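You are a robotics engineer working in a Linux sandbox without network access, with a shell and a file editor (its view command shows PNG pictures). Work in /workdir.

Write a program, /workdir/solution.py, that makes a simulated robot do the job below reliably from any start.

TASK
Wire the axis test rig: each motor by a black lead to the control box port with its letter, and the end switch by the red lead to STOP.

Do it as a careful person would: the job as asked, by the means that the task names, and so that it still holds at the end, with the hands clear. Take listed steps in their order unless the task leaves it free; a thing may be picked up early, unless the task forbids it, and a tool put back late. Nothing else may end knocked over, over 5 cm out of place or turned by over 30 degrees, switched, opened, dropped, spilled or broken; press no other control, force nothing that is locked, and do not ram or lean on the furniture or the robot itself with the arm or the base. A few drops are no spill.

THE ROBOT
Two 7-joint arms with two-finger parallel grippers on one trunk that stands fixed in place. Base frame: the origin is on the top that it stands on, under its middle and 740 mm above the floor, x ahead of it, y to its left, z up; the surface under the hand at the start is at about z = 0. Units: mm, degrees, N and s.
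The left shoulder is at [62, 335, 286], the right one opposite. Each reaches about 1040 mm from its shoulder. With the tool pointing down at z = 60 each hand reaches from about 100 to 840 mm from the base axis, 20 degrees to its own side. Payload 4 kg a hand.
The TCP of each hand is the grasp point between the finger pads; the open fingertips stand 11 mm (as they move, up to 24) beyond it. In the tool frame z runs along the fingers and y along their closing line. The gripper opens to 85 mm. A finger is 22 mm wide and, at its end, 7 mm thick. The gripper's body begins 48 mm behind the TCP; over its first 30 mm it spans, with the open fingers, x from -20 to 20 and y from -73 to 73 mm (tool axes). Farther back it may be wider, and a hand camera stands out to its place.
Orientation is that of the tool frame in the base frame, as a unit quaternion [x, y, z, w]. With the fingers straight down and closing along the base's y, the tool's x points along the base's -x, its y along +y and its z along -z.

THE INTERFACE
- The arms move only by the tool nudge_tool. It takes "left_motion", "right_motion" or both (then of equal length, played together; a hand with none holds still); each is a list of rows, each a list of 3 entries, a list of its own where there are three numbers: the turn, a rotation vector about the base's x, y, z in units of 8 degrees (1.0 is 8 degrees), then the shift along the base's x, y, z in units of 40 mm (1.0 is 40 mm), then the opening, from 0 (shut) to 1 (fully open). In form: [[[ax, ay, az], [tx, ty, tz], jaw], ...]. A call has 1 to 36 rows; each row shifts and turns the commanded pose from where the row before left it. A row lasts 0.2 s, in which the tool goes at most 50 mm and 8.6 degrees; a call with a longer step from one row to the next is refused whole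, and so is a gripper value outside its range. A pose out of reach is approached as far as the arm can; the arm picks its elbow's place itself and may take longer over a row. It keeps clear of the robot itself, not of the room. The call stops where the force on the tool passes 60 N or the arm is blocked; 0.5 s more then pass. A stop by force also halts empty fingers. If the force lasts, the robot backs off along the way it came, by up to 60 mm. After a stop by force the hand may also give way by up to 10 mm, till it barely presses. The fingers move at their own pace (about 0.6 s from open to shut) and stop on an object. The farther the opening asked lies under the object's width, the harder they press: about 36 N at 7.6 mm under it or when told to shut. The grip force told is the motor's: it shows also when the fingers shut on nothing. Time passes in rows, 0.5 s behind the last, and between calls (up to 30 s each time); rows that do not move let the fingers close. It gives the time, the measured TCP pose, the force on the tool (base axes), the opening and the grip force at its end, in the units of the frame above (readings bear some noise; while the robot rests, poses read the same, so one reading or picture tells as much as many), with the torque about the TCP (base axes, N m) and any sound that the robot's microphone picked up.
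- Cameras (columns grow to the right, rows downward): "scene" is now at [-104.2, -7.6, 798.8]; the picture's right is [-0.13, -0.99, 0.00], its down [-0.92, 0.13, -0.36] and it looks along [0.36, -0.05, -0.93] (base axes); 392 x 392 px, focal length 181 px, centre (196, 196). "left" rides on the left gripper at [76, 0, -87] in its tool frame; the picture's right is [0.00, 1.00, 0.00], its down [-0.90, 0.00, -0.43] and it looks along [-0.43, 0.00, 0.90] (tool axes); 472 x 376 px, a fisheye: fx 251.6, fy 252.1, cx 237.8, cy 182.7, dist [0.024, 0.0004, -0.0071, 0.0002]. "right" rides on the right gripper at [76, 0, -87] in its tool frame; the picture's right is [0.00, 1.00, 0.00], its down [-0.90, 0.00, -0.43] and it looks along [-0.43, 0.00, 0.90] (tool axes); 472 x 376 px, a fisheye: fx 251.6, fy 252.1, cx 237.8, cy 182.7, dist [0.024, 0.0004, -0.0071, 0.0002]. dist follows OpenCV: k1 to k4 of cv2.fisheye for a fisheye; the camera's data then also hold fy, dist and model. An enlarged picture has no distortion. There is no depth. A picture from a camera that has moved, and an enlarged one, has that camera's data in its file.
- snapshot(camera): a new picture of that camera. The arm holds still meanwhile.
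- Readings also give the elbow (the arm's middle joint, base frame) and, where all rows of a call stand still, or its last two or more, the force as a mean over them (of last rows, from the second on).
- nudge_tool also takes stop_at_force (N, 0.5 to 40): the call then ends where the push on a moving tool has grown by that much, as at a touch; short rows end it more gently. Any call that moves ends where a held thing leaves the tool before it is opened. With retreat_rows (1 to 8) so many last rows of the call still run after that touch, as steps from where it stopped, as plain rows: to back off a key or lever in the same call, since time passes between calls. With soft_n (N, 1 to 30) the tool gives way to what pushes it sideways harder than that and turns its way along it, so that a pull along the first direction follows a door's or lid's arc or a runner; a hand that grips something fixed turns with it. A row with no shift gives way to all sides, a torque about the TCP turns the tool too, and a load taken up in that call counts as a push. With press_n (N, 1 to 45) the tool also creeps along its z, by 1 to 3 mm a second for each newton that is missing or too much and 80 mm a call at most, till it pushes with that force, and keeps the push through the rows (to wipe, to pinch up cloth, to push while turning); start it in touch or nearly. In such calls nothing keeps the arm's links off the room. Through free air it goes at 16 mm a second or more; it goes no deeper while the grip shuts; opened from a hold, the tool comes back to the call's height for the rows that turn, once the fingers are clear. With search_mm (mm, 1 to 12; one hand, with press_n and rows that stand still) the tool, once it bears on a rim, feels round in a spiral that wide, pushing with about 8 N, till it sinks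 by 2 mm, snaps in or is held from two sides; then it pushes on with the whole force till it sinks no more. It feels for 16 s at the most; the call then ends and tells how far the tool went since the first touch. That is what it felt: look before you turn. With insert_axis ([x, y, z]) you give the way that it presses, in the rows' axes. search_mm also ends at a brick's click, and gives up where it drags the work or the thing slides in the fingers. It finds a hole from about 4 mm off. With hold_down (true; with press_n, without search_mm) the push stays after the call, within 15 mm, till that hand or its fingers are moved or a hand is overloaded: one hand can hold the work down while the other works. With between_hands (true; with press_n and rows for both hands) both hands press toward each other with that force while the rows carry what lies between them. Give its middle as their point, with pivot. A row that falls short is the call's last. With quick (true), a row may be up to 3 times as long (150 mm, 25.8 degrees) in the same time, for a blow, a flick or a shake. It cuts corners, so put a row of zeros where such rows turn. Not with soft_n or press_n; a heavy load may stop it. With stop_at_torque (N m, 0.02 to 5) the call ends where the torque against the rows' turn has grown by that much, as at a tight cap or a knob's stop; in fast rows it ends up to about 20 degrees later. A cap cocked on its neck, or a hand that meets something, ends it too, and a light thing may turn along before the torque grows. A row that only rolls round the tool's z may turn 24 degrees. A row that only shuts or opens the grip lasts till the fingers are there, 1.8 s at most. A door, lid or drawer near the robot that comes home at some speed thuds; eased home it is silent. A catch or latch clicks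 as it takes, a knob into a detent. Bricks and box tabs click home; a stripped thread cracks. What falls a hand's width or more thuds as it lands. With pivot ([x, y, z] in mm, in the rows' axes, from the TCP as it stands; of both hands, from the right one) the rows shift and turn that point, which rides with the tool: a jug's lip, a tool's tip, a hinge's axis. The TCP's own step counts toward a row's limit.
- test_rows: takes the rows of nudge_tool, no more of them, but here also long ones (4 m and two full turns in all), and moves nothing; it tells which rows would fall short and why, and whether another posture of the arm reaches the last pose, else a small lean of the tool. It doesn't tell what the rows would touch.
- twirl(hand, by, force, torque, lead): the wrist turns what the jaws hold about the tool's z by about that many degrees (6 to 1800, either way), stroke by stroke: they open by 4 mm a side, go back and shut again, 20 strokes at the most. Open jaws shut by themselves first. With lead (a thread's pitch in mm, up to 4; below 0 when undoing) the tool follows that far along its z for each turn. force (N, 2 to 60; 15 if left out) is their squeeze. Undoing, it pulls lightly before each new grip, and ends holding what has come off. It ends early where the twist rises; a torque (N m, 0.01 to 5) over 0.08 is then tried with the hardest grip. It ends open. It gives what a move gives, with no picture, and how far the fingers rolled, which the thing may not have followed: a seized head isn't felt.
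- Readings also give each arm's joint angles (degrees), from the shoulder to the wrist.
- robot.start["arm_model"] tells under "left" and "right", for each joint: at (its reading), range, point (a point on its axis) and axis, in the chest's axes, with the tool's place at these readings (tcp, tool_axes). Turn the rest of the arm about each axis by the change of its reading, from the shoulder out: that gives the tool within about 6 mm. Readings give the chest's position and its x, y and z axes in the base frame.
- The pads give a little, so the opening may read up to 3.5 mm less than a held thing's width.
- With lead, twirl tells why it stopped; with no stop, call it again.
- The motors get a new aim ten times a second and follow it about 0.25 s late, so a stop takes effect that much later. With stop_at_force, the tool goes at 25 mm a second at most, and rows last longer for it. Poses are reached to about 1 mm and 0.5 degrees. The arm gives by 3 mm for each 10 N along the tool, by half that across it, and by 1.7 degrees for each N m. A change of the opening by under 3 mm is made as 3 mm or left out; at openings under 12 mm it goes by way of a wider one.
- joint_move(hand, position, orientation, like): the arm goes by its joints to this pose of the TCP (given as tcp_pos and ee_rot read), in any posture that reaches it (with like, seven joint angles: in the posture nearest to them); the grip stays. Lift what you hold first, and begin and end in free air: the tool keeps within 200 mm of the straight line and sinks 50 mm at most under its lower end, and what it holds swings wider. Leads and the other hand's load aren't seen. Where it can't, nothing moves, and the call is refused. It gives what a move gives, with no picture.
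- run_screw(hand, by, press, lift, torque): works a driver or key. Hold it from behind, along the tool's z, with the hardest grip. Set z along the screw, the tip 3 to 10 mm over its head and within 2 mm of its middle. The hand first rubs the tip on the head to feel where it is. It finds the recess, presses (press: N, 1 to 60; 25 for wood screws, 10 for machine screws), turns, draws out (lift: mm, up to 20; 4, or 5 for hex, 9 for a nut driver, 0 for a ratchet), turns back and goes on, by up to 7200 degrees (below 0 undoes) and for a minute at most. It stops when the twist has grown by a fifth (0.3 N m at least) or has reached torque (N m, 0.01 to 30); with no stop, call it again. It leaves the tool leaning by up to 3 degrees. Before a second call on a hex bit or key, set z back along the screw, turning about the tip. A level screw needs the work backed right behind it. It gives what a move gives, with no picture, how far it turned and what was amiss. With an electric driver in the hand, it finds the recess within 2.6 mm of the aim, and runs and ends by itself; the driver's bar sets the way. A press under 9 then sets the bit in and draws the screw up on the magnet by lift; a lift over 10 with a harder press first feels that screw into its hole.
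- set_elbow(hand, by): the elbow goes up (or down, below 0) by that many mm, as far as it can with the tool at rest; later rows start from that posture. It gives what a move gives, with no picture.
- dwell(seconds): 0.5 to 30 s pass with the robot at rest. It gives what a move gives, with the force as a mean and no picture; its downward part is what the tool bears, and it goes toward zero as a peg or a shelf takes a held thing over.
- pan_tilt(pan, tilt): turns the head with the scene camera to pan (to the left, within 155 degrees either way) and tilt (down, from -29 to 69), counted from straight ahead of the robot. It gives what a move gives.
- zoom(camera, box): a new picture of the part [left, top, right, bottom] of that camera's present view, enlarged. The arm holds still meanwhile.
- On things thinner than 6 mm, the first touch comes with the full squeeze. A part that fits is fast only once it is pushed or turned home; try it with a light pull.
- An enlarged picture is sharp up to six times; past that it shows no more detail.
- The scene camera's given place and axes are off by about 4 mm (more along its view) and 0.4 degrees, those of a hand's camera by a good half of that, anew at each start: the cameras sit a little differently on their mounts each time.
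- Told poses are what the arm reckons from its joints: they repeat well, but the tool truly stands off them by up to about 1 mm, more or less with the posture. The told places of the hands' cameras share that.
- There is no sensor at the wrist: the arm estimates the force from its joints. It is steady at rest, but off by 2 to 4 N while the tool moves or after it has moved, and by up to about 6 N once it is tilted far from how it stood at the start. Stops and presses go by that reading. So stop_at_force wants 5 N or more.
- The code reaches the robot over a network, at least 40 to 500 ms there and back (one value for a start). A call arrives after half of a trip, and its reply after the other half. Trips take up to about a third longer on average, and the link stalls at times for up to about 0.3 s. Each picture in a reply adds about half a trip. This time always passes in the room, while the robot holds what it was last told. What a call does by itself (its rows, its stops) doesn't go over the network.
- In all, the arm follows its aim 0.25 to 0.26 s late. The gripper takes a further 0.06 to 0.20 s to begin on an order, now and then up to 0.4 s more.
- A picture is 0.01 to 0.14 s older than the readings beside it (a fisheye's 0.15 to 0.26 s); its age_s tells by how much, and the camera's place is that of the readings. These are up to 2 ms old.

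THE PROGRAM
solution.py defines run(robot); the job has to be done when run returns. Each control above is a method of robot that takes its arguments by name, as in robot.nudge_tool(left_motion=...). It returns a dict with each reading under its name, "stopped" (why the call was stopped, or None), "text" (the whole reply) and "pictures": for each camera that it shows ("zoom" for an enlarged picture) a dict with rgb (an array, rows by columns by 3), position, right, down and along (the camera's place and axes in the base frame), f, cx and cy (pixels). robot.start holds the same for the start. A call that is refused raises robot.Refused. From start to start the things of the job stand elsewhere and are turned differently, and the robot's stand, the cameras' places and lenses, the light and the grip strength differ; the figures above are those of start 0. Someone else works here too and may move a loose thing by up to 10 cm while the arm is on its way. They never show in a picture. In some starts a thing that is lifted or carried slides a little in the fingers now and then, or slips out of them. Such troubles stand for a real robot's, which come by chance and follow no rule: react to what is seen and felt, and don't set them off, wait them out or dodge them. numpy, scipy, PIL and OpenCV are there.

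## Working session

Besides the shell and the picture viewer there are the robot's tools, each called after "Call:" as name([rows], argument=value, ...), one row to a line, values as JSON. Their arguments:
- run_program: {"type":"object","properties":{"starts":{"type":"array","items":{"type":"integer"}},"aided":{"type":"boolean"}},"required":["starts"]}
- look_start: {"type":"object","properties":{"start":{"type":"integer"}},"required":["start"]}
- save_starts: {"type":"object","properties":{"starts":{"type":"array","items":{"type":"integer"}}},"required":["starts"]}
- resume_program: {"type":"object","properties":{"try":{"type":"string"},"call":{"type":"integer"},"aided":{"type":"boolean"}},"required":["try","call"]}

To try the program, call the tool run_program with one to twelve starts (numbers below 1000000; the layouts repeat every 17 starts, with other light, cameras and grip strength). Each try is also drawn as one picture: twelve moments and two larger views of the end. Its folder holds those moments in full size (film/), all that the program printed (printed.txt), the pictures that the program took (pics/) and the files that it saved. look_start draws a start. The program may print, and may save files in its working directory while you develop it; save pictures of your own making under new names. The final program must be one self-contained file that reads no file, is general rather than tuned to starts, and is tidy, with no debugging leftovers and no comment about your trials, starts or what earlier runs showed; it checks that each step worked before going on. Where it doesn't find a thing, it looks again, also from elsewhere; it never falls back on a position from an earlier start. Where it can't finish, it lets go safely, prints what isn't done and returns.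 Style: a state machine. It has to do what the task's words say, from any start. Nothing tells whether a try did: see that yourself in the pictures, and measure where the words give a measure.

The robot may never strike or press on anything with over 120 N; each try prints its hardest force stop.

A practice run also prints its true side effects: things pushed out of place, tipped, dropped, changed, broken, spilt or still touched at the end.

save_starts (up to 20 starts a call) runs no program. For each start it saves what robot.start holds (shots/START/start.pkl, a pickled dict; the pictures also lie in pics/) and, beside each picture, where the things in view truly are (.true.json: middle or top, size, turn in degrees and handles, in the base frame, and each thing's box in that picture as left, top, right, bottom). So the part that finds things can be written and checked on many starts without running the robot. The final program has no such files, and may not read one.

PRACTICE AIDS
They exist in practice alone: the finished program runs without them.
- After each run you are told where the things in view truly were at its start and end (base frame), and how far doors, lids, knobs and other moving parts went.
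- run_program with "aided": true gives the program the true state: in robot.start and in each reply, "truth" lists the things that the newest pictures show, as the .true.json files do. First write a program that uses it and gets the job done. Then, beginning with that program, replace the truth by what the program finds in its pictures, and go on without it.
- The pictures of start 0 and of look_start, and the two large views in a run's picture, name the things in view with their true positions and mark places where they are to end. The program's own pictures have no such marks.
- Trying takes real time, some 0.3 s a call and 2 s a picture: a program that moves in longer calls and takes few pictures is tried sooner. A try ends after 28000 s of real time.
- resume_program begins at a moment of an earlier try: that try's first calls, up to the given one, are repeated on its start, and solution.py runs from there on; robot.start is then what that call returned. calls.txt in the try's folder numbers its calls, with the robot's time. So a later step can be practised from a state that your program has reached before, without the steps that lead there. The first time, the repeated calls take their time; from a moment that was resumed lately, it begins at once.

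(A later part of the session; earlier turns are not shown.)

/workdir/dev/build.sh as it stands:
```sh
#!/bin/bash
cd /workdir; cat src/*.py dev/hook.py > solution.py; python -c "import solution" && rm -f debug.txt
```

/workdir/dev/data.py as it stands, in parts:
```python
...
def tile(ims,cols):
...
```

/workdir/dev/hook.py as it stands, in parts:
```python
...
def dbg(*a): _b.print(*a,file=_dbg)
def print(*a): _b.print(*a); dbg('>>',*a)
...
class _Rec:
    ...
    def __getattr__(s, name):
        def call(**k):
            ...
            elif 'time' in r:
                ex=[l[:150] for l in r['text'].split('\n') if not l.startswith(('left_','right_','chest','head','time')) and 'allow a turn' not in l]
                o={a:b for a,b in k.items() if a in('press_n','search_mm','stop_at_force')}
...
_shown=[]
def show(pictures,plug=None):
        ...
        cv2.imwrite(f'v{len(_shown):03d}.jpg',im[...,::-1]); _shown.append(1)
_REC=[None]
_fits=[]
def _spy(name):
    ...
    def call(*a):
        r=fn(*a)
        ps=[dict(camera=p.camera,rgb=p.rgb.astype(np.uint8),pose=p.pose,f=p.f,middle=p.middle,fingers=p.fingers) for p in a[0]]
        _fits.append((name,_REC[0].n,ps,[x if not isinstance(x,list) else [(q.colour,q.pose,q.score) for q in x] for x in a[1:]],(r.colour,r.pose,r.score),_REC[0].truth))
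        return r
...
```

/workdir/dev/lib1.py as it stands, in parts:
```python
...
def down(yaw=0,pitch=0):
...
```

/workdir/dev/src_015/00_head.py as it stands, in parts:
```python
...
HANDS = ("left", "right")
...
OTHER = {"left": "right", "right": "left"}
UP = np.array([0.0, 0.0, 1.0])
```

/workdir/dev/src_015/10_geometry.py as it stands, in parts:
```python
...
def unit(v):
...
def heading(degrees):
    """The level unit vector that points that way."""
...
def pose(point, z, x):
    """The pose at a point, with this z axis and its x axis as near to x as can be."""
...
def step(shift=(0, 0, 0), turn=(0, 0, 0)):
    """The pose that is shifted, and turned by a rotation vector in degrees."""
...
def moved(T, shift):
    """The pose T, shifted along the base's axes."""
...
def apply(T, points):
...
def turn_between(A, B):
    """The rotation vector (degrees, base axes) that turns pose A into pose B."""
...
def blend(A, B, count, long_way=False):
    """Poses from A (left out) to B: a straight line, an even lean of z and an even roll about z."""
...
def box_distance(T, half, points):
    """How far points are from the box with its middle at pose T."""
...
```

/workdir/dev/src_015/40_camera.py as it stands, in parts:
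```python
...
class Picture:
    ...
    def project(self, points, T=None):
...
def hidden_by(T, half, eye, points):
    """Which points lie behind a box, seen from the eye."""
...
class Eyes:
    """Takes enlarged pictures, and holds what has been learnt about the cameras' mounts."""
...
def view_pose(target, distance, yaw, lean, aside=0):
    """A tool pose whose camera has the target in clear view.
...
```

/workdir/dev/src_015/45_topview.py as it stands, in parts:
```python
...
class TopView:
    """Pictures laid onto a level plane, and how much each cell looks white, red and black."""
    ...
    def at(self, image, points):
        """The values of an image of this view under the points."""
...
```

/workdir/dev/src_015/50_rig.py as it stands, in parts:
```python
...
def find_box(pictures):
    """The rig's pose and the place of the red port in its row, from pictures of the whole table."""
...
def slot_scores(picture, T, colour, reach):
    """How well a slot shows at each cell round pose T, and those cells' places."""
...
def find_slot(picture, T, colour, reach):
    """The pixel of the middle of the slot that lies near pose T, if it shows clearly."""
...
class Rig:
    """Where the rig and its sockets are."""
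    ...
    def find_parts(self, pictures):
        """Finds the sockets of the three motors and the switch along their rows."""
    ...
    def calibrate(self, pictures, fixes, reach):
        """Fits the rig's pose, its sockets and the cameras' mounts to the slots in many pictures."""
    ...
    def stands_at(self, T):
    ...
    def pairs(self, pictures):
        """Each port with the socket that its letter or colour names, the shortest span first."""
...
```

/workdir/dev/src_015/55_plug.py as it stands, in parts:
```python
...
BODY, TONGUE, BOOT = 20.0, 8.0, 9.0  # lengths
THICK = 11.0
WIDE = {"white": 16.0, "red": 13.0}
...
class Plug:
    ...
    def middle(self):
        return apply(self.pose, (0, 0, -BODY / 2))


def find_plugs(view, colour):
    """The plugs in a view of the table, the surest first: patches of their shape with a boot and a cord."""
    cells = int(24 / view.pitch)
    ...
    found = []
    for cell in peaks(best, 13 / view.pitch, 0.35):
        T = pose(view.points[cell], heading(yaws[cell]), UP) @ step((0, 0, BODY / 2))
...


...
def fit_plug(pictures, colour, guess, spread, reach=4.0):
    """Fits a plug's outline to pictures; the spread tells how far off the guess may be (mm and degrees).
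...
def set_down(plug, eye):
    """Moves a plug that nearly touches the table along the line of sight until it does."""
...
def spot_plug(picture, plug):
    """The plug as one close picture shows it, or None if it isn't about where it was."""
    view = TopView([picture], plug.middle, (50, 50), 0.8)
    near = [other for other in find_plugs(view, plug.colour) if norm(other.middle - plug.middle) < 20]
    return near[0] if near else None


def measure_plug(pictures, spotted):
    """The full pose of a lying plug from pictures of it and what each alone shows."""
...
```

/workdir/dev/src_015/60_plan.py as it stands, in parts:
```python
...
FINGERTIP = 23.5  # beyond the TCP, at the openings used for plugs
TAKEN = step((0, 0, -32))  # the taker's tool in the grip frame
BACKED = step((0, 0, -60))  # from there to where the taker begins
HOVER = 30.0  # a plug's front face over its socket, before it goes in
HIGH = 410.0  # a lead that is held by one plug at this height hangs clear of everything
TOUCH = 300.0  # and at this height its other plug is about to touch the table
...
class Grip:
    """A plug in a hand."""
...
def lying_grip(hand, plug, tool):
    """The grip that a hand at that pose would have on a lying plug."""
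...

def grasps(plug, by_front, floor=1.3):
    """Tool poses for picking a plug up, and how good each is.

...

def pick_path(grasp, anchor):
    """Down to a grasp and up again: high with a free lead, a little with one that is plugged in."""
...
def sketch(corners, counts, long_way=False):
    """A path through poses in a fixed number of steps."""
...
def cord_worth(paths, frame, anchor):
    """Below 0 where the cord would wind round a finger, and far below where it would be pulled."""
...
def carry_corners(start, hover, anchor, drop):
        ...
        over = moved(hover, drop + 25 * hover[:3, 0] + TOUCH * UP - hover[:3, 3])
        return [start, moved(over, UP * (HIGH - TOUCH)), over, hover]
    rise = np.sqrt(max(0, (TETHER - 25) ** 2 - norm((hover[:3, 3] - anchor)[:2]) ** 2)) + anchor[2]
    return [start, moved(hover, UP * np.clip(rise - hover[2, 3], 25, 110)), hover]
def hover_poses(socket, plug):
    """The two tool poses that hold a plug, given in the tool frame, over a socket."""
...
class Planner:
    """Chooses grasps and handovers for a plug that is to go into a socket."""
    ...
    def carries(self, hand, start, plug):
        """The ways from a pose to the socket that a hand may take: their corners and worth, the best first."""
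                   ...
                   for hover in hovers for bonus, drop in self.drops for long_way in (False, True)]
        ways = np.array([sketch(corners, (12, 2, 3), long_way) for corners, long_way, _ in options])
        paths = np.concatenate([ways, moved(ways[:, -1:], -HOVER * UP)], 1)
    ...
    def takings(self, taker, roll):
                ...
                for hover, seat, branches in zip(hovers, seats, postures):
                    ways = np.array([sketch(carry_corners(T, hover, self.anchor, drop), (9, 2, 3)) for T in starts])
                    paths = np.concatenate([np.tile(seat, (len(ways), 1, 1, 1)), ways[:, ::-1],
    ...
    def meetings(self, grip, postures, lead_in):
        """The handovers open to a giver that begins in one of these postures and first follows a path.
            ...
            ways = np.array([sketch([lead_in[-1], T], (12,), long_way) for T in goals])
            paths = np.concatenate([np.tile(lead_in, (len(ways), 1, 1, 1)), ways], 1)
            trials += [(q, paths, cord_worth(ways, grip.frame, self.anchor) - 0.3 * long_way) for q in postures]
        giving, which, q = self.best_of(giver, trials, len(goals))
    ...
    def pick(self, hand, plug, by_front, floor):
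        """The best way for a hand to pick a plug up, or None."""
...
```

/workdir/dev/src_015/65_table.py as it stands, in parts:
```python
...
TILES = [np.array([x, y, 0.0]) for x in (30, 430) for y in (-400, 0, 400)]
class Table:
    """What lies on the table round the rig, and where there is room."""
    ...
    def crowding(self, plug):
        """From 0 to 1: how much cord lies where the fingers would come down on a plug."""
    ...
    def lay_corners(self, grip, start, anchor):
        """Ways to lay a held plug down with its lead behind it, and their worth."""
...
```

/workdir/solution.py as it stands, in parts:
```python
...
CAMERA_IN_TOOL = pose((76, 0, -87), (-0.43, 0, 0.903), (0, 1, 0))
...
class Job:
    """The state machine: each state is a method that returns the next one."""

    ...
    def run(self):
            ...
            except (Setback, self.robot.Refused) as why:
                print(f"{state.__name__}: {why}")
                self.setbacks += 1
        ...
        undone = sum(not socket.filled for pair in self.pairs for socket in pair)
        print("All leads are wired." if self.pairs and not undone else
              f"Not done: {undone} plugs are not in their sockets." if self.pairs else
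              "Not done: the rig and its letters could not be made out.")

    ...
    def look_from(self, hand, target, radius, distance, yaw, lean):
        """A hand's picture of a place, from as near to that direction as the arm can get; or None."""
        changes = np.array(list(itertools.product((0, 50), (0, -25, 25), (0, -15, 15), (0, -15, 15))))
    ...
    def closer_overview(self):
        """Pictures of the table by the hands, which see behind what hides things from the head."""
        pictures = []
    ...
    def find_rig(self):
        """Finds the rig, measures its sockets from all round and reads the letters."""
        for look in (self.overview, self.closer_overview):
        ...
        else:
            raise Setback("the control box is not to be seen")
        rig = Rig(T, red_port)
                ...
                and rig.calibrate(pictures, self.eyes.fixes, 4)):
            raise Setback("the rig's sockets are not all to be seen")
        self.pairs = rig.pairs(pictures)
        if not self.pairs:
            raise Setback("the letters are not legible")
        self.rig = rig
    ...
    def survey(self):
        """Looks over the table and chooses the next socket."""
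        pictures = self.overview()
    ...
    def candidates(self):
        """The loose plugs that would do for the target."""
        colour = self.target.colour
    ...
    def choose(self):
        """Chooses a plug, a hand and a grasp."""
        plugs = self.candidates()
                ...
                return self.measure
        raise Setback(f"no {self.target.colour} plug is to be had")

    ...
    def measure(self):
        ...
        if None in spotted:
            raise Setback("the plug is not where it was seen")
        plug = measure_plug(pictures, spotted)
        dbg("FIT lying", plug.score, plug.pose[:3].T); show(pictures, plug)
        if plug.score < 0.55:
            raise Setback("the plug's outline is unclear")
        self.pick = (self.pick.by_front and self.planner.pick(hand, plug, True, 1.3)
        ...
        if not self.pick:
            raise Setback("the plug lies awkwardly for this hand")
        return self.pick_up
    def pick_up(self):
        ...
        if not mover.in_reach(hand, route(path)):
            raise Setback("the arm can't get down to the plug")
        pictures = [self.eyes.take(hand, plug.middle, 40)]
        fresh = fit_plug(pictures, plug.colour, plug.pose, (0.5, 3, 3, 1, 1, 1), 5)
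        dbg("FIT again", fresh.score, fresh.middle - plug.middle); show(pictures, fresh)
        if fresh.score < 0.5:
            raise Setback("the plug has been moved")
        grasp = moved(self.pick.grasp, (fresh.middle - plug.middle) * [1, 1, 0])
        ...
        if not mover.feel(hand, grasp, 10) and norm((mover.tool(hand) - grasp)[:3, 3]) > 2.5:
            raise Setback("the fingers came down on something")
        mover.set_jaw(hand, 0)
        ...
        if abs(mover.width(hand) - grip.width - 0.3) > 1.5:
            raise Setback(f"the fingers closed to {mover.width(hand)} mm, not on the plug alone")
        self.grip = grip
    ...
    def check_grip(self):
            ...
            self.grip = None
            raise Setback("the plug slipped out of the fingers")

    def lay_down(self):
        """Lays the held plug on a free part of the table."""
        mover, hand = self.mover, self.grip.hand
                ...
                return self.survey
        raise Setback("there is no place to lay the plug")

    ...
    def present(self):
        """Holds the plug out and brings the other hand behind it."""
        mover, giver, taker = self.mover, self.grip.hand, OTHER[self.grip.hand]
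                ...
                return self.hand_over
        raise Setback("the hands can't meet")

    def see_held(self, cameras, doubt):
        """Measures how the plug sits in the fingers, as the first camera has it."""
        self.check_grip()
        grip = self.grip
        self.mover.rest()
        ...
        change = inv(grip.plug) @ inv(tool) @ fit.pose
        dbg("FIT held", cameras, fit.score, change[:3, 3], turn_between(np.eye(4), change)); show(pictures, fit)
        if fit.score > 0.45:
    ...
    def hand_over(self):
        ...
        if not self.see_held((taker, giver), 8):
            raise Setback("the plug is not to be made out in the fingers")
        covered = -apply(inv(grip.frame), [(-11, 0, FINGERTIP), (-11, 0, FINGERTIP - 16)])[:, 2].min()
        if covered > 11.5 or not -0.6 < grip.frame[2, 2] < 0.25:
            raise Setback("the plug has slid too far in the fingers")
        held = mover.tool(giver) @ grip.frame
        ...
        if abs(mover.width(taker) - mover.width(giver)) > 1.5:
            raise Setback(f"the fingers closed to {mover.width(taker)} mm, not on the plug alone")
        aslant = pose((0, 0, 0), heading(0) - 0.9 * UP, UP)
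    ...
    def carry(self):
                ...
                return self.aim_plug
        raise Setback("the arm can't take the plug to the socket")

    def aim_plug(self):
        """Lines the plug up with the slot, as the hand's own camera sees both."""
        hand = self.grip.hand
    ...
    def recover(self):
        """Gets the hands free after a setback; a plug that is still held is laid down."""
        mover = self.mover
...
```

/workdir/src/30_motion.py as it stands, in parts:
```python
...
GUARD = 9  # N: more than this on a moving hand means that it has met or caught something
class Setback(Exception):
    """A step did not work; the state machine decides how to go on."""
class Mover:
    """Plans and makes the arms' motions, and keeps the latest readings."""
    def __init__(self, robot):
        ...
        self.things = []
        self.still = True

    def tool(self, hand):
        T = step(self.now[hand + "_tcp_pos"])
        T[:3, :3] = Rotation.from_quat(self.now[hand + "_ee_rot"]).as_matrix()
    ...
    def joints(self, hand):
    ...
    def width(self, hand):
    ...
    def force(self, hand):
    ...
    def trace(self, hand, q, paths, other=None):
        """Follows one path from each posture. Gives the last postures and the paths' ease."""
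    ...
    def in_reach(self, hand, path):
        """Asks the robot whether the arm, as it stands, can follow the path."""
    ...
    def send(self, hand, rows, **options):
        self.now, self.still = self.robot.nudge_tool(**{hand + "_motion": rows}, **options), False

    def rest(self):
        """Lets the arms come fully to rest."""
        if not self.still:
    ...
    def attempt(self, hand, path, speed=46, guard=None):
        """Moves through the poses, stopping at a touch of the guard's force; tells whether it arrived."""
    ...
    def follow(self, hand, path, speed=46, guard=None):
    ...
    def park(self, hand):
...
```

```bash
cd /workdir; python - <<'P'
def sub(path, old, new):
    s=open(path).read()
    assert old in s, (path, old)
    open(path,'w').write(s.replace(old,new,1))
M='src/30_motion.py'
sub(M,'''        self.still = True

    def tool''','''        self.still = True
        self.snaps = 0  # how many have been heard

    def tool''')
sub(M,'''**options), False

    def rest''','''**options), False
        self.snaps += "snap" in self.now["text"]

    def rest''')
P='src/60_plan.py'
s=open(P).read()
a=s.index('def grasps('); b=s.index('def pick_path')
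s=s[:a]+'''def opening_for(plug, tool):
    """How wide the fingers open to come down on a plug."""
    return np.abs(tool[:3, 1] @ plug.pose[:3, :2]) @ (THICK, WIDE[plug.colour]) + 9


def grasps(plug, by_front, floor=1.3):
    """Tool poses for picking a plug up, with the fingertips that high at least, and how good each is.

    Only a grasp by the front leaves room for the other hand; the others serve to lay the plug elsewhere.
    The fingers lean toward a pair of faces: shut across its edges, a plug would jam."""
    level = pose(plug.pose[:3, 3], plug.pose[:3, 2], UP)
    twist = (np.degrees(np.arctan2(*plug.pose[:3, 0] @ level[:3, 1::-1])) + 90) % 180 - 90
    twist -= 90 * np.sign(twist) * (abs(twist) > 38)
    level = level @ step(turn=(0, 0, np.clip(twist, -28, 28)))
    contact, ahead = (-3, 8) if by_front else (-BODY / 2, 0)
    shapes = (itertools.product((0,), (0, -9, 9), (0, -8, 8)) if by_front else
              itertools.product((0, 180), (0, -15, 15, -30, 30), (0, -14, 14)))
    poses, worth = [], []
    for flip, pitch, roll in shapes:
        T = (level @ pose((0, 0, contact), (-1, 0, 0), (0, 0, 1)) @ step(turn=(roll, pitch, 0))
             @ step(turn=(0, 0, flip)) @ step((ahead, 0, -19.5)))
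        tips = [[x, side * (opening_for(plug, T) / 2 + 4), FINGERTIP] for x in (-10, 10) for side in (-1, 1)]
        short = max(0, floor - apply(T, tips)[:, 2].min())
        poses.append(T @ step((0, 0, -short)))
        worth.append(-abs(pitch) / 30 - abs(roll) / 15 - short / 20)
    return np.array(poses), np.array(worth)


'''+s[b:]
s=s.replace('''HOVER = 30.0''','''RETREAT = step((20, 0, -40))  # the giver's way out
HOVER = 30.0''')
s=s.replace('''            paths = np.concatenate([np.tile(lead_in, (len(ways), 1, 1, 1)), ways], 1)
''','''            paths = np.concatenate([np.tile(lead_in, (len(ways), 1, 1, 1)), ways,
                                    np.stack([goals @ RETREAT, goals], 1)], 1)
''')
s=s.replace('''        return [start, moved(over, UP * (HIGH - TOUCH)), over, hover]
''','''        low = moved(hover, (0.6 * (over - hover)[:3, 3]) * [1, 1, 0] + 45 * UP)
        return [start, moved(over, UP * (HIGH - TOUCH)), over, low, hover]
''')
s=s.replace('sketch(corners, (12, 2, 3), long_way)','sketch(corners, (12, 2, 2, 2), long_way)').replace('self.anchor, drop), (9, 2, 3))','self.anchor, drop), (9, 2, 2, 2))')
open(P,'w').write(s)

G='src/55_plug.py'
sub(G,'''def find_plugs(view, colour):''','''def find_plugs(view, colour, least=0.35):''')
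sub(G,'13 / view.pitch, 0.35)','13 / view.pitch, least)')
sub(G,'''    view = TopView([picture], plug.middle, (50, 50), 0.8)
    near = [other for other in find_plugs(view, plug.colour) if norm(other.middle - plug.middle) < 20]
    return near[0] if near else None
''','''    view = TopView([picture], plug.middle, (60, 60), 0.8)
    near = [other for other in find_plugs(view, plug.colour, 0.15) if norm(other.middle - plug.middle) < 35]
    return max(near, key=lambda other: other.score - norm(other.middle - plug.middle) / 60, default=None)
''')
P
cat > src/70_job.py <<'P'


# ---------------------------------------------------------------- the job

MOST_SETBACKS = 8
PUSHES = (25, 35, 45)  # N, tried in turn until a plug snaps home
ON_RIM = 5.5  # a lightly pressed plug that stands higher than this has not found its slot
# How far a plug may have shifted and turned in the fingers since it was last seen.
UNMOVED, NUDGED, SLID = (0.3, 0.3, 0.3, 0.5, 0.5, 0.5), (2.5, 1.5, 2.5, 3, 8, 3), (8, 2, 8, 4, 40, 8)


class Job:
    """The state machine: each state is a method that returns the next one."""

    def __init__(self, robot):
        self.robot = robot
        self.mover = Mover(robot)
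        self.eyes = Eyes(robot, self.mover)
        self.rig = self.table = self.planner = None
        self.pairs = []  # ports with the sockets that they are to be wired to
        self.target = self.anchor = None  # the socket to fill, and where the lead's other end is seated
        self.loose = []  # the plugs of the target's colour that lie about
        self.strangers = []  # those that lay there before the lead in work was laid out
        self.landing = None  # where that lead's free plug was laid
        self.searched = False
        self.pick = self.grip = self.seat = None
        self.shunned = []  # places where picking went wrong, and with which hand
        self.misses = self.setbacks = 0
        self.chance = np.random.default_rng(0)

    def run(self):
        state = self.find_rig
        while state:
            dbg("STATE", state.__name__)
            try:
                state = state()
            except (Setback, self.robot.Refused) as why:
                print(f"{state.__name__}: {why}")
                self.setbacks += 1
                state = self.recover if self.setbacks <= MOST_SETBACKS + 2 else None
        undone = sum(not socket.filled for pair in self.pairs for socket in pair)
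        print("All leads are wired." if self.pairs and not undone else
              f"Not done: {undone} plugs are not in their sockets." if self.pairs else
              "Not done: the rig and its letters could not be made out.")

    # -- looking

    def from_head(self):
        return [self.eyes.take("scene", tile, 240) for tile in TILES]

    def overview(self):
        for hand in HANDS:
            self.mover.park(hand)
        return self.from_head()

    def look_from(self, hand, target, radius, distance, yaw, lean):
        """A hand's picture of a place, from as near to that direction as the arm can get; or None."""
        changes = np.array(list(itertools.product((0, 50), (0, -25, 25), (0, -15, 15), (0, -15, 15))))
        poses = np.array([view_pose(target, *(change + [distance, yaw, lean, 0])) for change in changes])
        try:
            self.mover.go_to_one(hand, poses[:, None], -np.abs(changes) @ (1 / np.array([200, 100, 50, 60])))
        except Setback:
            return None
        return self.eyes.take(hand, target, radius)

    def closer_overview(self):
        """Pictures of the table by the hands, which see behind what hides things from the head."""
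        pictures = []
        for hand, spots in (("left", TILES[1:3] + TILES[5:]), ("right", TILES[:1] + TILES[3:5])):
            for spot in spots:
                spot = spot * [1, 0.7, 1] + [60, 0, 0]
                pictures.append(self.look_from(hand, spot, 260, 400, 50 * self.setbacks, 15))
            self.mover.park(hand)
        return [picture for picture in pictures if picture]

    def all_round(self, middle, distance):
        """Pictures of the rig by the head and by both hands."""
        pictures = [self.eyes.take("scene", middle, 170)]
        for hand in HANDS:
            for yaw, lean in ((90, 20), (0, -5), (270, 20), (180, 0)):
                pictures.append(self.look_from(hand, middle, 150, distance, yaw + 10 * self.setbacks, lean))
            self.mover.park(hand)
        return [picture for picture in pictures if picture]

    def find_rig(self):
        """Finds the rig, measures its sockets from all round and reads the letters."""
        for look in (self.overview, self.closer_overview):
            T, red_port = find_box(look())
            if T is not None:
                break
        else:
            raise Setback("the control box is not to be seen")
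        rig = Rig(T, red_port)
        self.mover.things = [rig.body]
        pictures = self.all_round(apply(T, (0, 0, 55)), 330 if self.rig else 230)
        if self.rig:
            self.rig.pose = T
            self.rig.calibrate(pictures, {}, 12)
            return self.look_over
        if not (rig.calibrate(pictures, self.eyes.fixes, 18) and rig.find_parts(pictures)
                and rig.calibrate(pictures, self.eyes.fixes, 4)):
            raise Setback("the rig's sockets are not all to be seen")
        self.pairs = rig.pairs(pictures)
        if not self.pairs:
            raise Setback("the letters are not legible")
        self.rig = rig
        dbg("RIG", rig.pose[:3, 3], [(a.spot, b.spot) for a, b in self.pairs], self.eyes.fixes)
        return self.survey

    def survey(self):
        """Makes sure that the rig stands where it stood."""
        pictures = self.overview()
        T, _ = find_box(pictures)
        dbg("BOX", T is not None and ((T - self.rig.pose)[:2, 3], turn_between(T, self.rig.pose)[2]))
        show([self.eyes.take("scene", apply(self.rig.pose, (0, 60, 50)), 230)])
        if T is not None and not self.rig.stands_at(T):
            return self.find_rig
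        return self.look_over(pictures)

    def look_over(self, pictures=None):
        """Looks over the table and chooses the next socket."""
        pictures = pictures or self.overview()
        self.mover.things = [self.rig.body]
        self.table = Table(pictures, self.rig, self.mover)
        open_pairs = [pair for pair in self.pairs if not all(socket.filled for socket in pair)]
        if not open_pairs:
            return self.inspect
        pair = max(open_pairs, key=lambda pair: any(socket.filled for socket in pair))
        self.target, other = sorted(pair, key=lambda socket: socket.filled)
        self.anchor = apply(self.rig.at(other), (BODY + BOOT + 10) * UP) if other.filled else None
        socket = self.rig.at(self.target)
        drops = [(0, None)] if other.filled else self.table.drops(socket)
        self.planner = Planner(self.mover, socket, self.anchor, drops)
        self.loose, self.searched = self.table.plugs(self.target.colour), False
        dbg("TARGET", self.target.spot, drops)
        return self.choose

    def search(self):
        """Looks for the plugs again, from close by."""
        self.loose = Table(self.closer_overview(), self.rig, self.mover).plugs(self.target.colour)
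        self.searched = True
        return self.choose

    def inspect(self):
        """Looks whether every plug is still in its socket."""
        show(self.all_round(apply(self.rig.pose, (0, 0, 55)), 330))
        return None

    # -- picking

    def candidates(self):
        """The loose plugs that would do for the target."""
        dbg("PLUGS", [(p.middle[:2].round().tolist(), round(float(p.score), 2)) for p in self.loose])
        if self.anchor is None:
            count = sum(socket.colour == self.target.colour and not socket.filled
                        for pair in self.pairs for socket in pair)
            return self.loose[:count + len(self.shunned)]
        new = [plug for plug in self.loose
               if norm(plug.middle - self.anchor) < 330 and not any(map(plug.lies_like, self.strangers))]
        return sorted(new, key=lambda plug: norm(plug.middle - self.landing) - 200 * plug.score)[:1]

    def tries(self, plug, hands=HANDS):
        """How often picking has gone wrong where this plug lies."""
        return sum(norm(plug.middle - place) < 20 and hand in hands for place, hand in self.shunned)

    def plan_pick(self, hand, plug, by_front, tries):
        """After a failure the fingers stay over the cords; after several the plug is first laid elsewhere."""
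        if by_front and tries % 5 > 2:
            return None
        return self.planner.pick(hand, plug, by_front, (1.3, 4.5)[tries % 2])

    def choose(self):
        """Chooses a plug, a hand and a grasp."""
        plugs = self.candidates()
        for by_front in (True, False):
            picks = [self.plan_pick(hand, set_down(plug, plug.middle + UP), by_front, self.tries(plug))
                     for plug in plugs for hand in HANDS]
            picks = [pick for pick in picks if pick]
            if picks:
                self.pick = max(picks, key=lambda pick: (
                    pick.worth + 4 * pick.plug.score - self.table.crowding(pick.plug)
                    - self.tries(pick.plug) - self.tries(pick.plug, [pick.hand]) / 2))
                dbg("PICK", self.pick.hand, self.pick.plug.middle, self.pick.worth, by_front)
                return self.measure
        if not self.searched:
            return self.search
        raise Setback(f"no {self.target.colour} plug is to be had")

    def measure(self):
        """Looks at the chosen plug from two sides and plans the grasp anew."""
        mover, hand, plug = self.mover, self.pick.hand, self.pick.plug
        tries = self.tries(plug)
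        self.shunned.append((plug.middle, hand))
        over = pick_path(self.pick.grasp, self.anchor)[0]
        mover.reach(hand, over, self.pick.posture)
        pictures = [self.eyes.take(hand, plug.middle, 60)]
        shifts = np.array([100 * heading(a) + rise * UP for a in range(0, 360, 30) for rise in (20, 60)])
        sides = np.array([blend(over, moved(over, shift), 3) for shift in shifts])
        _, ease = mover.trace(hand, np.repeat(mover.joints(hand), len(sides), 0), sides)
        sight = unit((sides[:, -1] @ CAMERA_IN_TOOL)[:, :3, 3] - plug.middle)
        worth = np.minimum(ease, 0.4) + sight[:, 2] - 2 * sight @ unit(pictures[0].eye - plug.middle)
        worth += np.abs(shifts @ over[:3, 1]) / 500 - np.maximum(shifts @ over[:3, 0], 0) / 100
        worth += 0.3 * tries * self.chance.random(len(sides)) - 2 * (box_distance(*self.rig.body, sides[:, -1, :3, 3] * [1, 1, 0]) < 20)
        mover.attempt(hand, sides[np.argmax(worth + 9 * (ease > 0))])
        pictures.append(self.eyes.take(hand, plug.middle, 60))
        mover.follow(hand, [over])
        first = spot_plug(pictures[0], plug)
        second = first and spot_plug(pictures[1], first)
        if not second:
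            show(pictures)
            raise Setback("the plug is not where it was seen")
        plug = measure_plug(pictures, [first, second])
        dbg("FIT lying", plug.score, plug.pose[:3].T.ravel()); show(pictures, plug)
        if plug.score < 0.55:
            raise Setback("the plug's outline is unclear")
        self.pick = (self.pick.by_front and self.plan_pick(hand, plug, True, tries)
                     or self.plan_pick(hand, plug, False, tries))
        if not self.pick:
            raise Setback("the plug lies awkwardly for this hand")
        return self.pick_up

    def pick_up(self):
        mover, hand, plug = self.mover, self.pick.hand, self.pick.plug
        path = pick_path(self.pick.grasp, self.anchor)
        mover.reach(hand, path[0], self.pick.posture)
        if not mover.in_reach(hand, route(path)):
            raise Setback("the arm can't get down to the plug")
        pictures = [self.eyes.take(hand, plug.middle, 40)]
        fresh = fit_plug(pictures, plug.colour, plug.pose, (0.5, 3, 3, 1, 1, 1), 5)
        dbg("FIT again", fresh.score, fresh.middle - plug.middle)
        if fresh.score < 0.5:
            raise Setback("the plug has been moved")
        grasp = moved(self.pick.grasp, (fresh.middle - plug.middle) * [1, 1, 0])
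        grip = lying_grip(hand, fresh, grasp)
        mover.set_jaw(hand, opening_for(fresh, grasp))
        mover.follow(hand, [grasp @ step((0, 0, -18))], 10, GUARD)
        if not mover.attempt(hand, [grasp], 5, GUARD) and norm((mover.tool(hand) - grasp)[:3, 3]) > 2.5:
            raise Setback("the fingers came down on something")
        mover.set_jaw(hand, 0)
        grip.roll = 90 * (mover.width(hand) < (WIDE[plug.colour] + THICK) / 2 + 0.3)
        if not -1.2 < mover.width(hand) - grip.width < (1.6 if self.pick.by_front else 5):
            raise Setback(f"the fingers closed to {mover.width(hand)} mm, not on the plug alone")
        self.grip = grip
        mover.follow(hand, path[2:], 25, GUARD)
        self.check_grip()
        return self.present if self.pick.by_front else self.lay_down

    def check_grip(self):
        if self.mover.width(self.grip.hand) < THICK - 2.5:
            self.grip = None
            raise Setback("the plug slipped out of the fingers")

    def lay_down(self):
        """Lays the held plug on a free part of the table."""
        mover, hand = self.mover, self.grip.hand
        options = self.table.lay_corners(self.grip, mover.tool(hand), self.anchor)
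        paths = np.array([sketch(corners, (12, 2, 3, 1)) for _, corners in options])
        _, ease = mover.trace(hand, np.repeat(mover.joints(hand), len(paths), 0), paths)
        worth = ease + [worth for worth, _ in options] + cord_worth(paths, self.grip.frame, self.anchor)
        for k in np.argsort(-worth + 99 * (ease <= 0))[:min(5, np.sum(ease > 0))]:
            corners = options[k][1]
            if mover.in_reach(hand, route(corners)):
                mover.follow(hand, route(corners[:-1]), 30, GUARD)
                mover.attempt(hand, corners[-1:], 5, 7)
                self.landing = (corners[-1] @ self.grip.frame)[:3, 3]
                self.grip = None
                self.let_go(hand)
                return self.survey
        raise Setback("there is no place to lay the plug")

    def let_go(self, hand, way=step((0, 0, -60))):
        """Opens the fingers a little and draws them back."""
        mover = self.mover
        mover.set_jaw(hand, max(mover.width(hand), 28))
        ways = [way] + [step((x, y, -40)) for x in (0, 25, -20) for y in (0, -4, 4)]
        mover.attempt(hand, [mover.freest(hand, mover.tool(hand) @ np.array(ways))], 10, GUARD)

    # -- handing over

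    def present(self):
        """Holds the plug out and brings the other hand behind it."""
        mover, giver, taker = self.mover, self.grip.hand, OTHER[self.grip.hand]
        for _, _, way, posture in self.planner.meetings(self.grip, mover.joints(giver), mover.tool(giver)[None]):
            if mover.in_reach(giver, np.concatenate([way, way[-1:] @ RETREAT])):
                mover.follow(giver, way, 30, GUARD)
                self.check_grip()
                mover.set_jaw(taker, 38)
                mover.reach(taker, way[-1] @ self.grip.frame @ TAKEN @ BACKED, posture)
                return self.hand_over
        raise Setback("the hands can't meet")

    def see_held(self, *cameras):
        """Measures how the plug sits in the fingers, as the first camera has it.

        One camera alone tells less than two did, so then the old pose stands while it fits nearly as well."""
        self.mover.rest()
        self.check_grip()
        grip = self.grip
        tool = self.mover.tool(grip.hand)
        pictures = [self.eyes.take(camera, apply(tool @ grip.frame, (0, 0, -6)), 35) for camera in cameras]
        fits = [fit_held(pictures, grip.colour, grip.roll, tool @ grip.frame, spread)
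                for spread in (UNMOVED, NUDGED, SLID)]
        scores = np.array([score for _, score in fits]) + (0.13 * (len(cameras) == 1), 0.02, 0)
        frame, score = fits[scores.argmax()]
        change = inv(tool @ grip.frame) @ frame
        dbg("FIT held", cameras, (100 * scores).round(), change[:3, 3], turn_between(np.eye(4), change)); show_held(pictures, grip, frame, score)
        if score < 0.42:
            raise Setback("the plug is not to be made out in the fingers")
        grip.frame = inv(tool) @ frame

    def hand_over(self):
        mover, grip = self.mover, self.grip
        giver, taker = grip.hand, OTHER[grip.hand]
        self.see_held(taker, giver)
        covered = -apply(inv(grip.frame), [(-11, 0, FINGERTIP), (-11, 0, FINGERTIP - 16)])[:, 2].min()
        pitch = grip.frame[2, 2]
        dbg("COVERED", covered, pitch)
        if not (2 < covered < 11.5 and -0.6 < pitch < 0.5):
            raise Setback("the plug has slid too far in the fingers")
        tool = mover.tool(giver)
        held = tool @ grip.frame
        axis = held[:3, 2] - max(pitch - 0.17, 0) * tool[:3, 2]
        tips = apply(held, (0, 0, -covered - 2.5))
        take = pose(tips, axis, np.cross(tool[:3, 1], axis)) @ step((0, 0, -FINGERTIP))
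        mover.follow(taker, [take @ BACKED, take @ step((0, 0, -15))], 20, GUARD)
        mover.follow(taker, [take], 5, GUARD)
        mover.set_jaw(taker, 0)
        if abs(mover.width(taker) - mover.width(giver)) > 1.5:
            raise Setback(f"the fingers closed to {mover.width(taker)} mm, not on the plug alone")
        frame = inv(take) @ held
        aslant = pose((0, 0, 0), heading(0) - 0.9 * UP, UP)
        resting = moved(aslant, UP * (4 - apply(aslant @ frame, (0, 0, TONGUE))[2]))
        self.grip = Grip(taker, grip.colour, frame, grip.roll, resting)
        self.let_go(giver, RETREAT)
        self.see_held(taker, giver)
        self.let_go(giver)
        mover.park(giver)
        return self.carry

    # -- plugging in

    def carry(self):
        mover, hand = self.mover, self.grip.hand
        if self.anchor is None:
            self.strangers = self.loose + Table(self.from_head(), self.rig, mover).plugs(self.grip.colour)
        for way in self.planner.carries(hand, mover.tool(hand), self.grip.plug)[:6]:
            if mover.in_reach(hand, np.concatenate([way, moved(way[-1:], -HOVER * UP)])):
                mover.follow(hand, way, 25, GUARD)
                if self.anchor is None:
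                    self.landing = way[np.argmin(np.abs(way[:, 2, 3] - TOUCH)), :3, 3] * [1, 1, 0]
                self.misses = 0
                return self.aim_plug
        raise Setback("the arm can't take the plug to the socket")

    def aim_plug(self):
        """Lines the plug up with the slot, as the hand's own camera sees both."""
        hand = self.grip.hand
        self.see_held(hand)
        socket = self.rig.at(self.target)
        picture = self.eyes.take(hand, socket[:3, 3], 40)
        pixel = find_slot(picture, socket, self.target.colour, 11)
        dbg("SLOTSCORE", slot_scores(picture, socket, self.target.colour, (2, 2))[0].max())
        if pixel is not None:
            ray = picture.ray(pixel)
            found = picture.eye + ray * (socket[2, 3] - picture.eye[2]) / ray[2]
            dbg("SLOT", found - socket[:3, 3])
            socket[:3, 3] = found
        else:
            show([picture])
        hover = min(hover_poses(socket, self.grip.plug), key=lambda T: norm(turn_between(T, self.mover.tool(hand))))
        self.seat = moved(hover, -HOVER * UP)
        return self.insert

    def press(self, force, **options):
        """Presses the held plug down; gives how high it then stands over its seat."""
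        hand = self.grip.hand
        self.mover.send(hand, [[[0, 0, 0], [0, 0, 0], 0]] * 10, press_n=force, insert_axis=[0, 0, -1], **options)
        dbg("PUSH", force, options, (inv(self.seat) @ self.mover.tool(hand))[:3, 3], "snap" in self.mover.now["text"])
        return self.mover.tool(hand)[2, 3] - self.seat[2, 3]

    def insert(self):
        """Feels the plug into the slot and presses harder and harder until it snaps home."""
        mover, hand = self.mover, self.grip.hand
        start = moved(self.seat, (TONGUE + 4) * UP)
        mover.follow(hand, [start], 10, GUARD)
        mover.settle(hand, start)
        mover.rest()
        idle, snaps = mover.force(hand)[2], mover.snaps
        dbg("START", (inv(self.seat) @ mover.tool(hand))[:3, 3], turn_between(self.seat, mover.tool(hand)))
        mover.attempt(hand, [self.seat], 5, 6)
        dbg("TOUCH", (inv(self.seat) @ mover.tool(hand))[:3, 3])
        height = self.press(12)
        if mover.snaps == snaps and height > ON_RIM:
            height = self.press(20, search_mm=3.5)
        for push in PUSHES:
            if mover.snaps > snaps or (height > ON_RIM - 1 and push > PUSHES[0]):
                break
            height = self.press(push)
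        for _ in range(4):
            load = mover.force(hand)[2] - idle
            if load > 5:
                mover.send(hand, [[[0, 0, 0], [0, 0, 0.3 * load / 40], 0]])
        if mover.snaps > snaps:
            return self.release
        if not mover.attempt(hand, [moved(self.seat, HOVER * UP)], 2.5, GUARD) and height < 2.5:
            mover.attempt(hand, [moved(self.seat, height * UP)], 2.5)
            return self.release
        self.misses += 1
        if self.misses > 2:
            raise Setback("the plug does not go in")
        return self.aim_plug

    def release(self):
        """Lets go of the seated plug and slips the hand sideways out of the cord's arch."""
        mover, hand = self.mover, self.grip.hand
        self.target.filled, self.grip = True, None
        self.shunned.clear()
        mover.set_jaw(hand, 28)
        aside = mover.tool(hand) @ step((28, 0, -18))
        away = 0 if self.anchor is None else 35 * unit((aside[:3, 3] - self.anchor) * [1, 1, 0])
        mover.attempt(hand, [aside, moved(aside @ step((35, 0, -25)), away)], 4, 7)
        self.withdraw(hand)
        return self.survey

    def withdraw(self, hand):
        """Raises a hand; where a cord holds it back, it sinks a little and turns out of the loop."""
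        mover = self.mover
        for turn, lean in ((80, 0), (0, 35), (-140, 0), (0, -35), (140, 0), (80, 0)):
            if mover.back_off(hand, 6):
                return
            dbg("SNAG", mover.force(hand))
            low = moved(mover.tool(hand), -30 * UP)
            side = 1 if self.anchor is None else -np.sign(apply(inv(low), self.anchor)[1])
            mover.attempt(hand, [low], 10)
            mover.attempt(hand, [low @ step(turn=(side * lean, 0, side * turn))], 10, 7)
            mover.attempt(hand, [mover.tool(hand) @ step((40, 0, 0))], 10, 7)
        raise Setback(f"the {hand} hand is caught in a cord")

    def recover(self):
        """Gets the hands free after a setback; a plug that is still held is laid down."""
        mover = self.mover
        if self.grip and mover.width(self.grip.hand) < THICK - 2.5:
            self.grip = None
        for hand in HANDS:
            if not (self.grip and self.grip.hand == hand):
                if mover.jaw[hand] < 1:
                    self.let_go(hand)
                self.withdraw(hand)
                mover.park(hand)
        if self.grip:
            return self.lay_down
        if self.setbacks > MOST_SETBACKS:
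            return None
        return self.survey if self.rig else self.find_rig


def run(robot):
    Job(robot).run()
P
python - <<'P'
def sub(path, old, new):
    s=open(path).read()
    assert old in s, (path, old)
    open(path,'w').write(s.replace(old,new,1))
sub('/workdir/src/55_plug.py','''        return apply(self.pose, (0, 0, -BODY / 2))
''','''        return apply(self.pose, (0, 0, -BODY / 2))

    def lies_like(self, other):
        return norm(self.middle - other.middle) < 9 and abs(self.pose[:3, 2] @ other.pose[:3, 2]) > 0.85
''')
H='/workdir/dev/hook.py'
sub(H,'_REC=[None]\n','''def show_held(pictures,grip,T,score):
    for p in pictures:
        size=280; c=p.project(apply(T,(0,0,-9))); r=p.f*26/norm(apply(T,(0,0,-9))-p.eye); s=size/2/r
        M=np.array([[s,0,size/2-s*c[0]],[0,s,size/2-s*c[1]]])
        im=cv2.warpAffine((np.sqrt(np.clip(p.rgb,0,255)/255)*255).astype(np.uint8),M,(size,size),flags=cv2.INTER_CUBIC)
        sh=HeldShape(grip.colour,grip.roll); spots,along,out,radius,weight,side=sh.lines
        eye=apply(inv(T),p.eye); normal=unit(np.cross(along,spots-eye))
        points=spots+radius*normal*np.clip((normal*out).sum(-1,keepdims=True),-1,1)
        hid=np.any([hidden_by(*so,eye,spots+(radius+.15)*out) for so in sh.solids],axis=0)
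        for u in p.project(apply(T,points[~hid])): cv2.circle(im,tuple(np.round((M@np.r_[u,1])*16).astype(int)),18,(0,255,0),-1,cv2.LINE_AA,4)
        cv2.putText(im,f'{_REC[0].n} {p.camera[0]} {score:.2f}',(2,14),0,.5,(255,255,0),1)
        cv2.imwrite(f'v{len(_shown):03d}.jpg',im[...,::-1]); _shown.append(1)
_REC=[None]
''')
sub(H,"(r.colour,r.pose,r.score),_REC","(r.colour,r.pose,r.score) if isinstance(r,Plug) else (a[1],*r),_REC")
sub(H,"        ps=[dict(","        if name=='fit_held' and a[4]!=SLID: return r\n        ps=[dict(")
sub(H,"and 'allow a turn' not in l]","and 'allow a turn' not in l]; ex=[l[:70] if l.startswith('stopped') else l for l in ex]")
P
cat > dev/s2.py <<'P'
def probe(job,mover,eyes):
    job.anchor=np.array(ANCHOR)
    mover.things=[]
    job.withdraw('left')
    eyes.take('scene',np.array([200,50,100.]),200)
ANCHOR=(0,0,0)
P
dev/build.sh; grep -n "RIG\|TARGET" runs/015_start5/debug.txt | cut -c1-250; sed -n 228,240p runs/015_start5/debug.txt | cut -c1-200
```

```text
50:RIG [189.   51.5   0. ] [(array([30., 67., 56.]), array([ 36. , -19. ,  67.6])), (array([-30.,  67.,  56.]), array([-108.1,  -19. ,   67.8])), (array([90., 67., 56.]), array([-36., -29.,  50.])), (array([-90.,  67.,  56.]), array([108.4, -18.9,  6
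69:TARGET [30. 67. 56.] [(np.float64(0.0), array([434.1, -64.8,   0. ])), (np.float64(-0.26937562689504013), array([457.4,   0.6,   0. ])), (np.float64(-0.3294269443562897), array([ 389.8, -118.3,    0. ])), (np.float64(-0.3452988646332392), array([3
159:TARGET [ 36.  -19.   67.6] [(0, None)]
PUSH 15 4.980199969772926 False
  #170 nudge l {'press_n': 25} t256.6 p[178.6, 12.0, 101.0] F[-2.1, 5.7, 24.9] w16.0 q[77, 23, 11, 123, -9, 34, 19] ['heard: snap']
PUSH 25 -0.3198000302270714 True
  #171 nudge l  t257.5 p[178.6, 12.0, 101.0] F[-0.4, 2.2, 8.2] w16.0 q[77, 23, 11, 123, -9, 34, 18] 
  #172 nudge l  t258.4 p[178.6, 12.0, 101.0] F[0.3, 0.6, 0.3] w16.0 q[77, 23, 11, 123, -9, 34, 18] 
STATE release
  #173 nudge l  t259.6 p[178.6, 12.0, 100.9] F[0.6, 0.7, -0.4] w28.0 q[76, 23, 10, 123, -9, 34, 19] 
  #174 nudge l  t260.9 p[178.5, 12.2, 160.0] F[-1.3, 0.4, -4.6] w27.6 q[78, 16, 11, 119, -6, 46, 16] 
  #175 dwell r  t262.2 p[380.3, -499.0, 339.7] F[-1.4, -1.0, -3.0] w85.3 q[-8, 7, 23, 93, -3, 80, -103] 
  #176 zoom left
  #177 nudge l  t264.1 p[178.6, 12.9, 234.8] F[0.2, 0.6, -20.3] w26.7 q[76, 9, 11, 111, -5, 60, 16] 
>> release: the left arm did not arrive (out of reach)
STATE recover
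```

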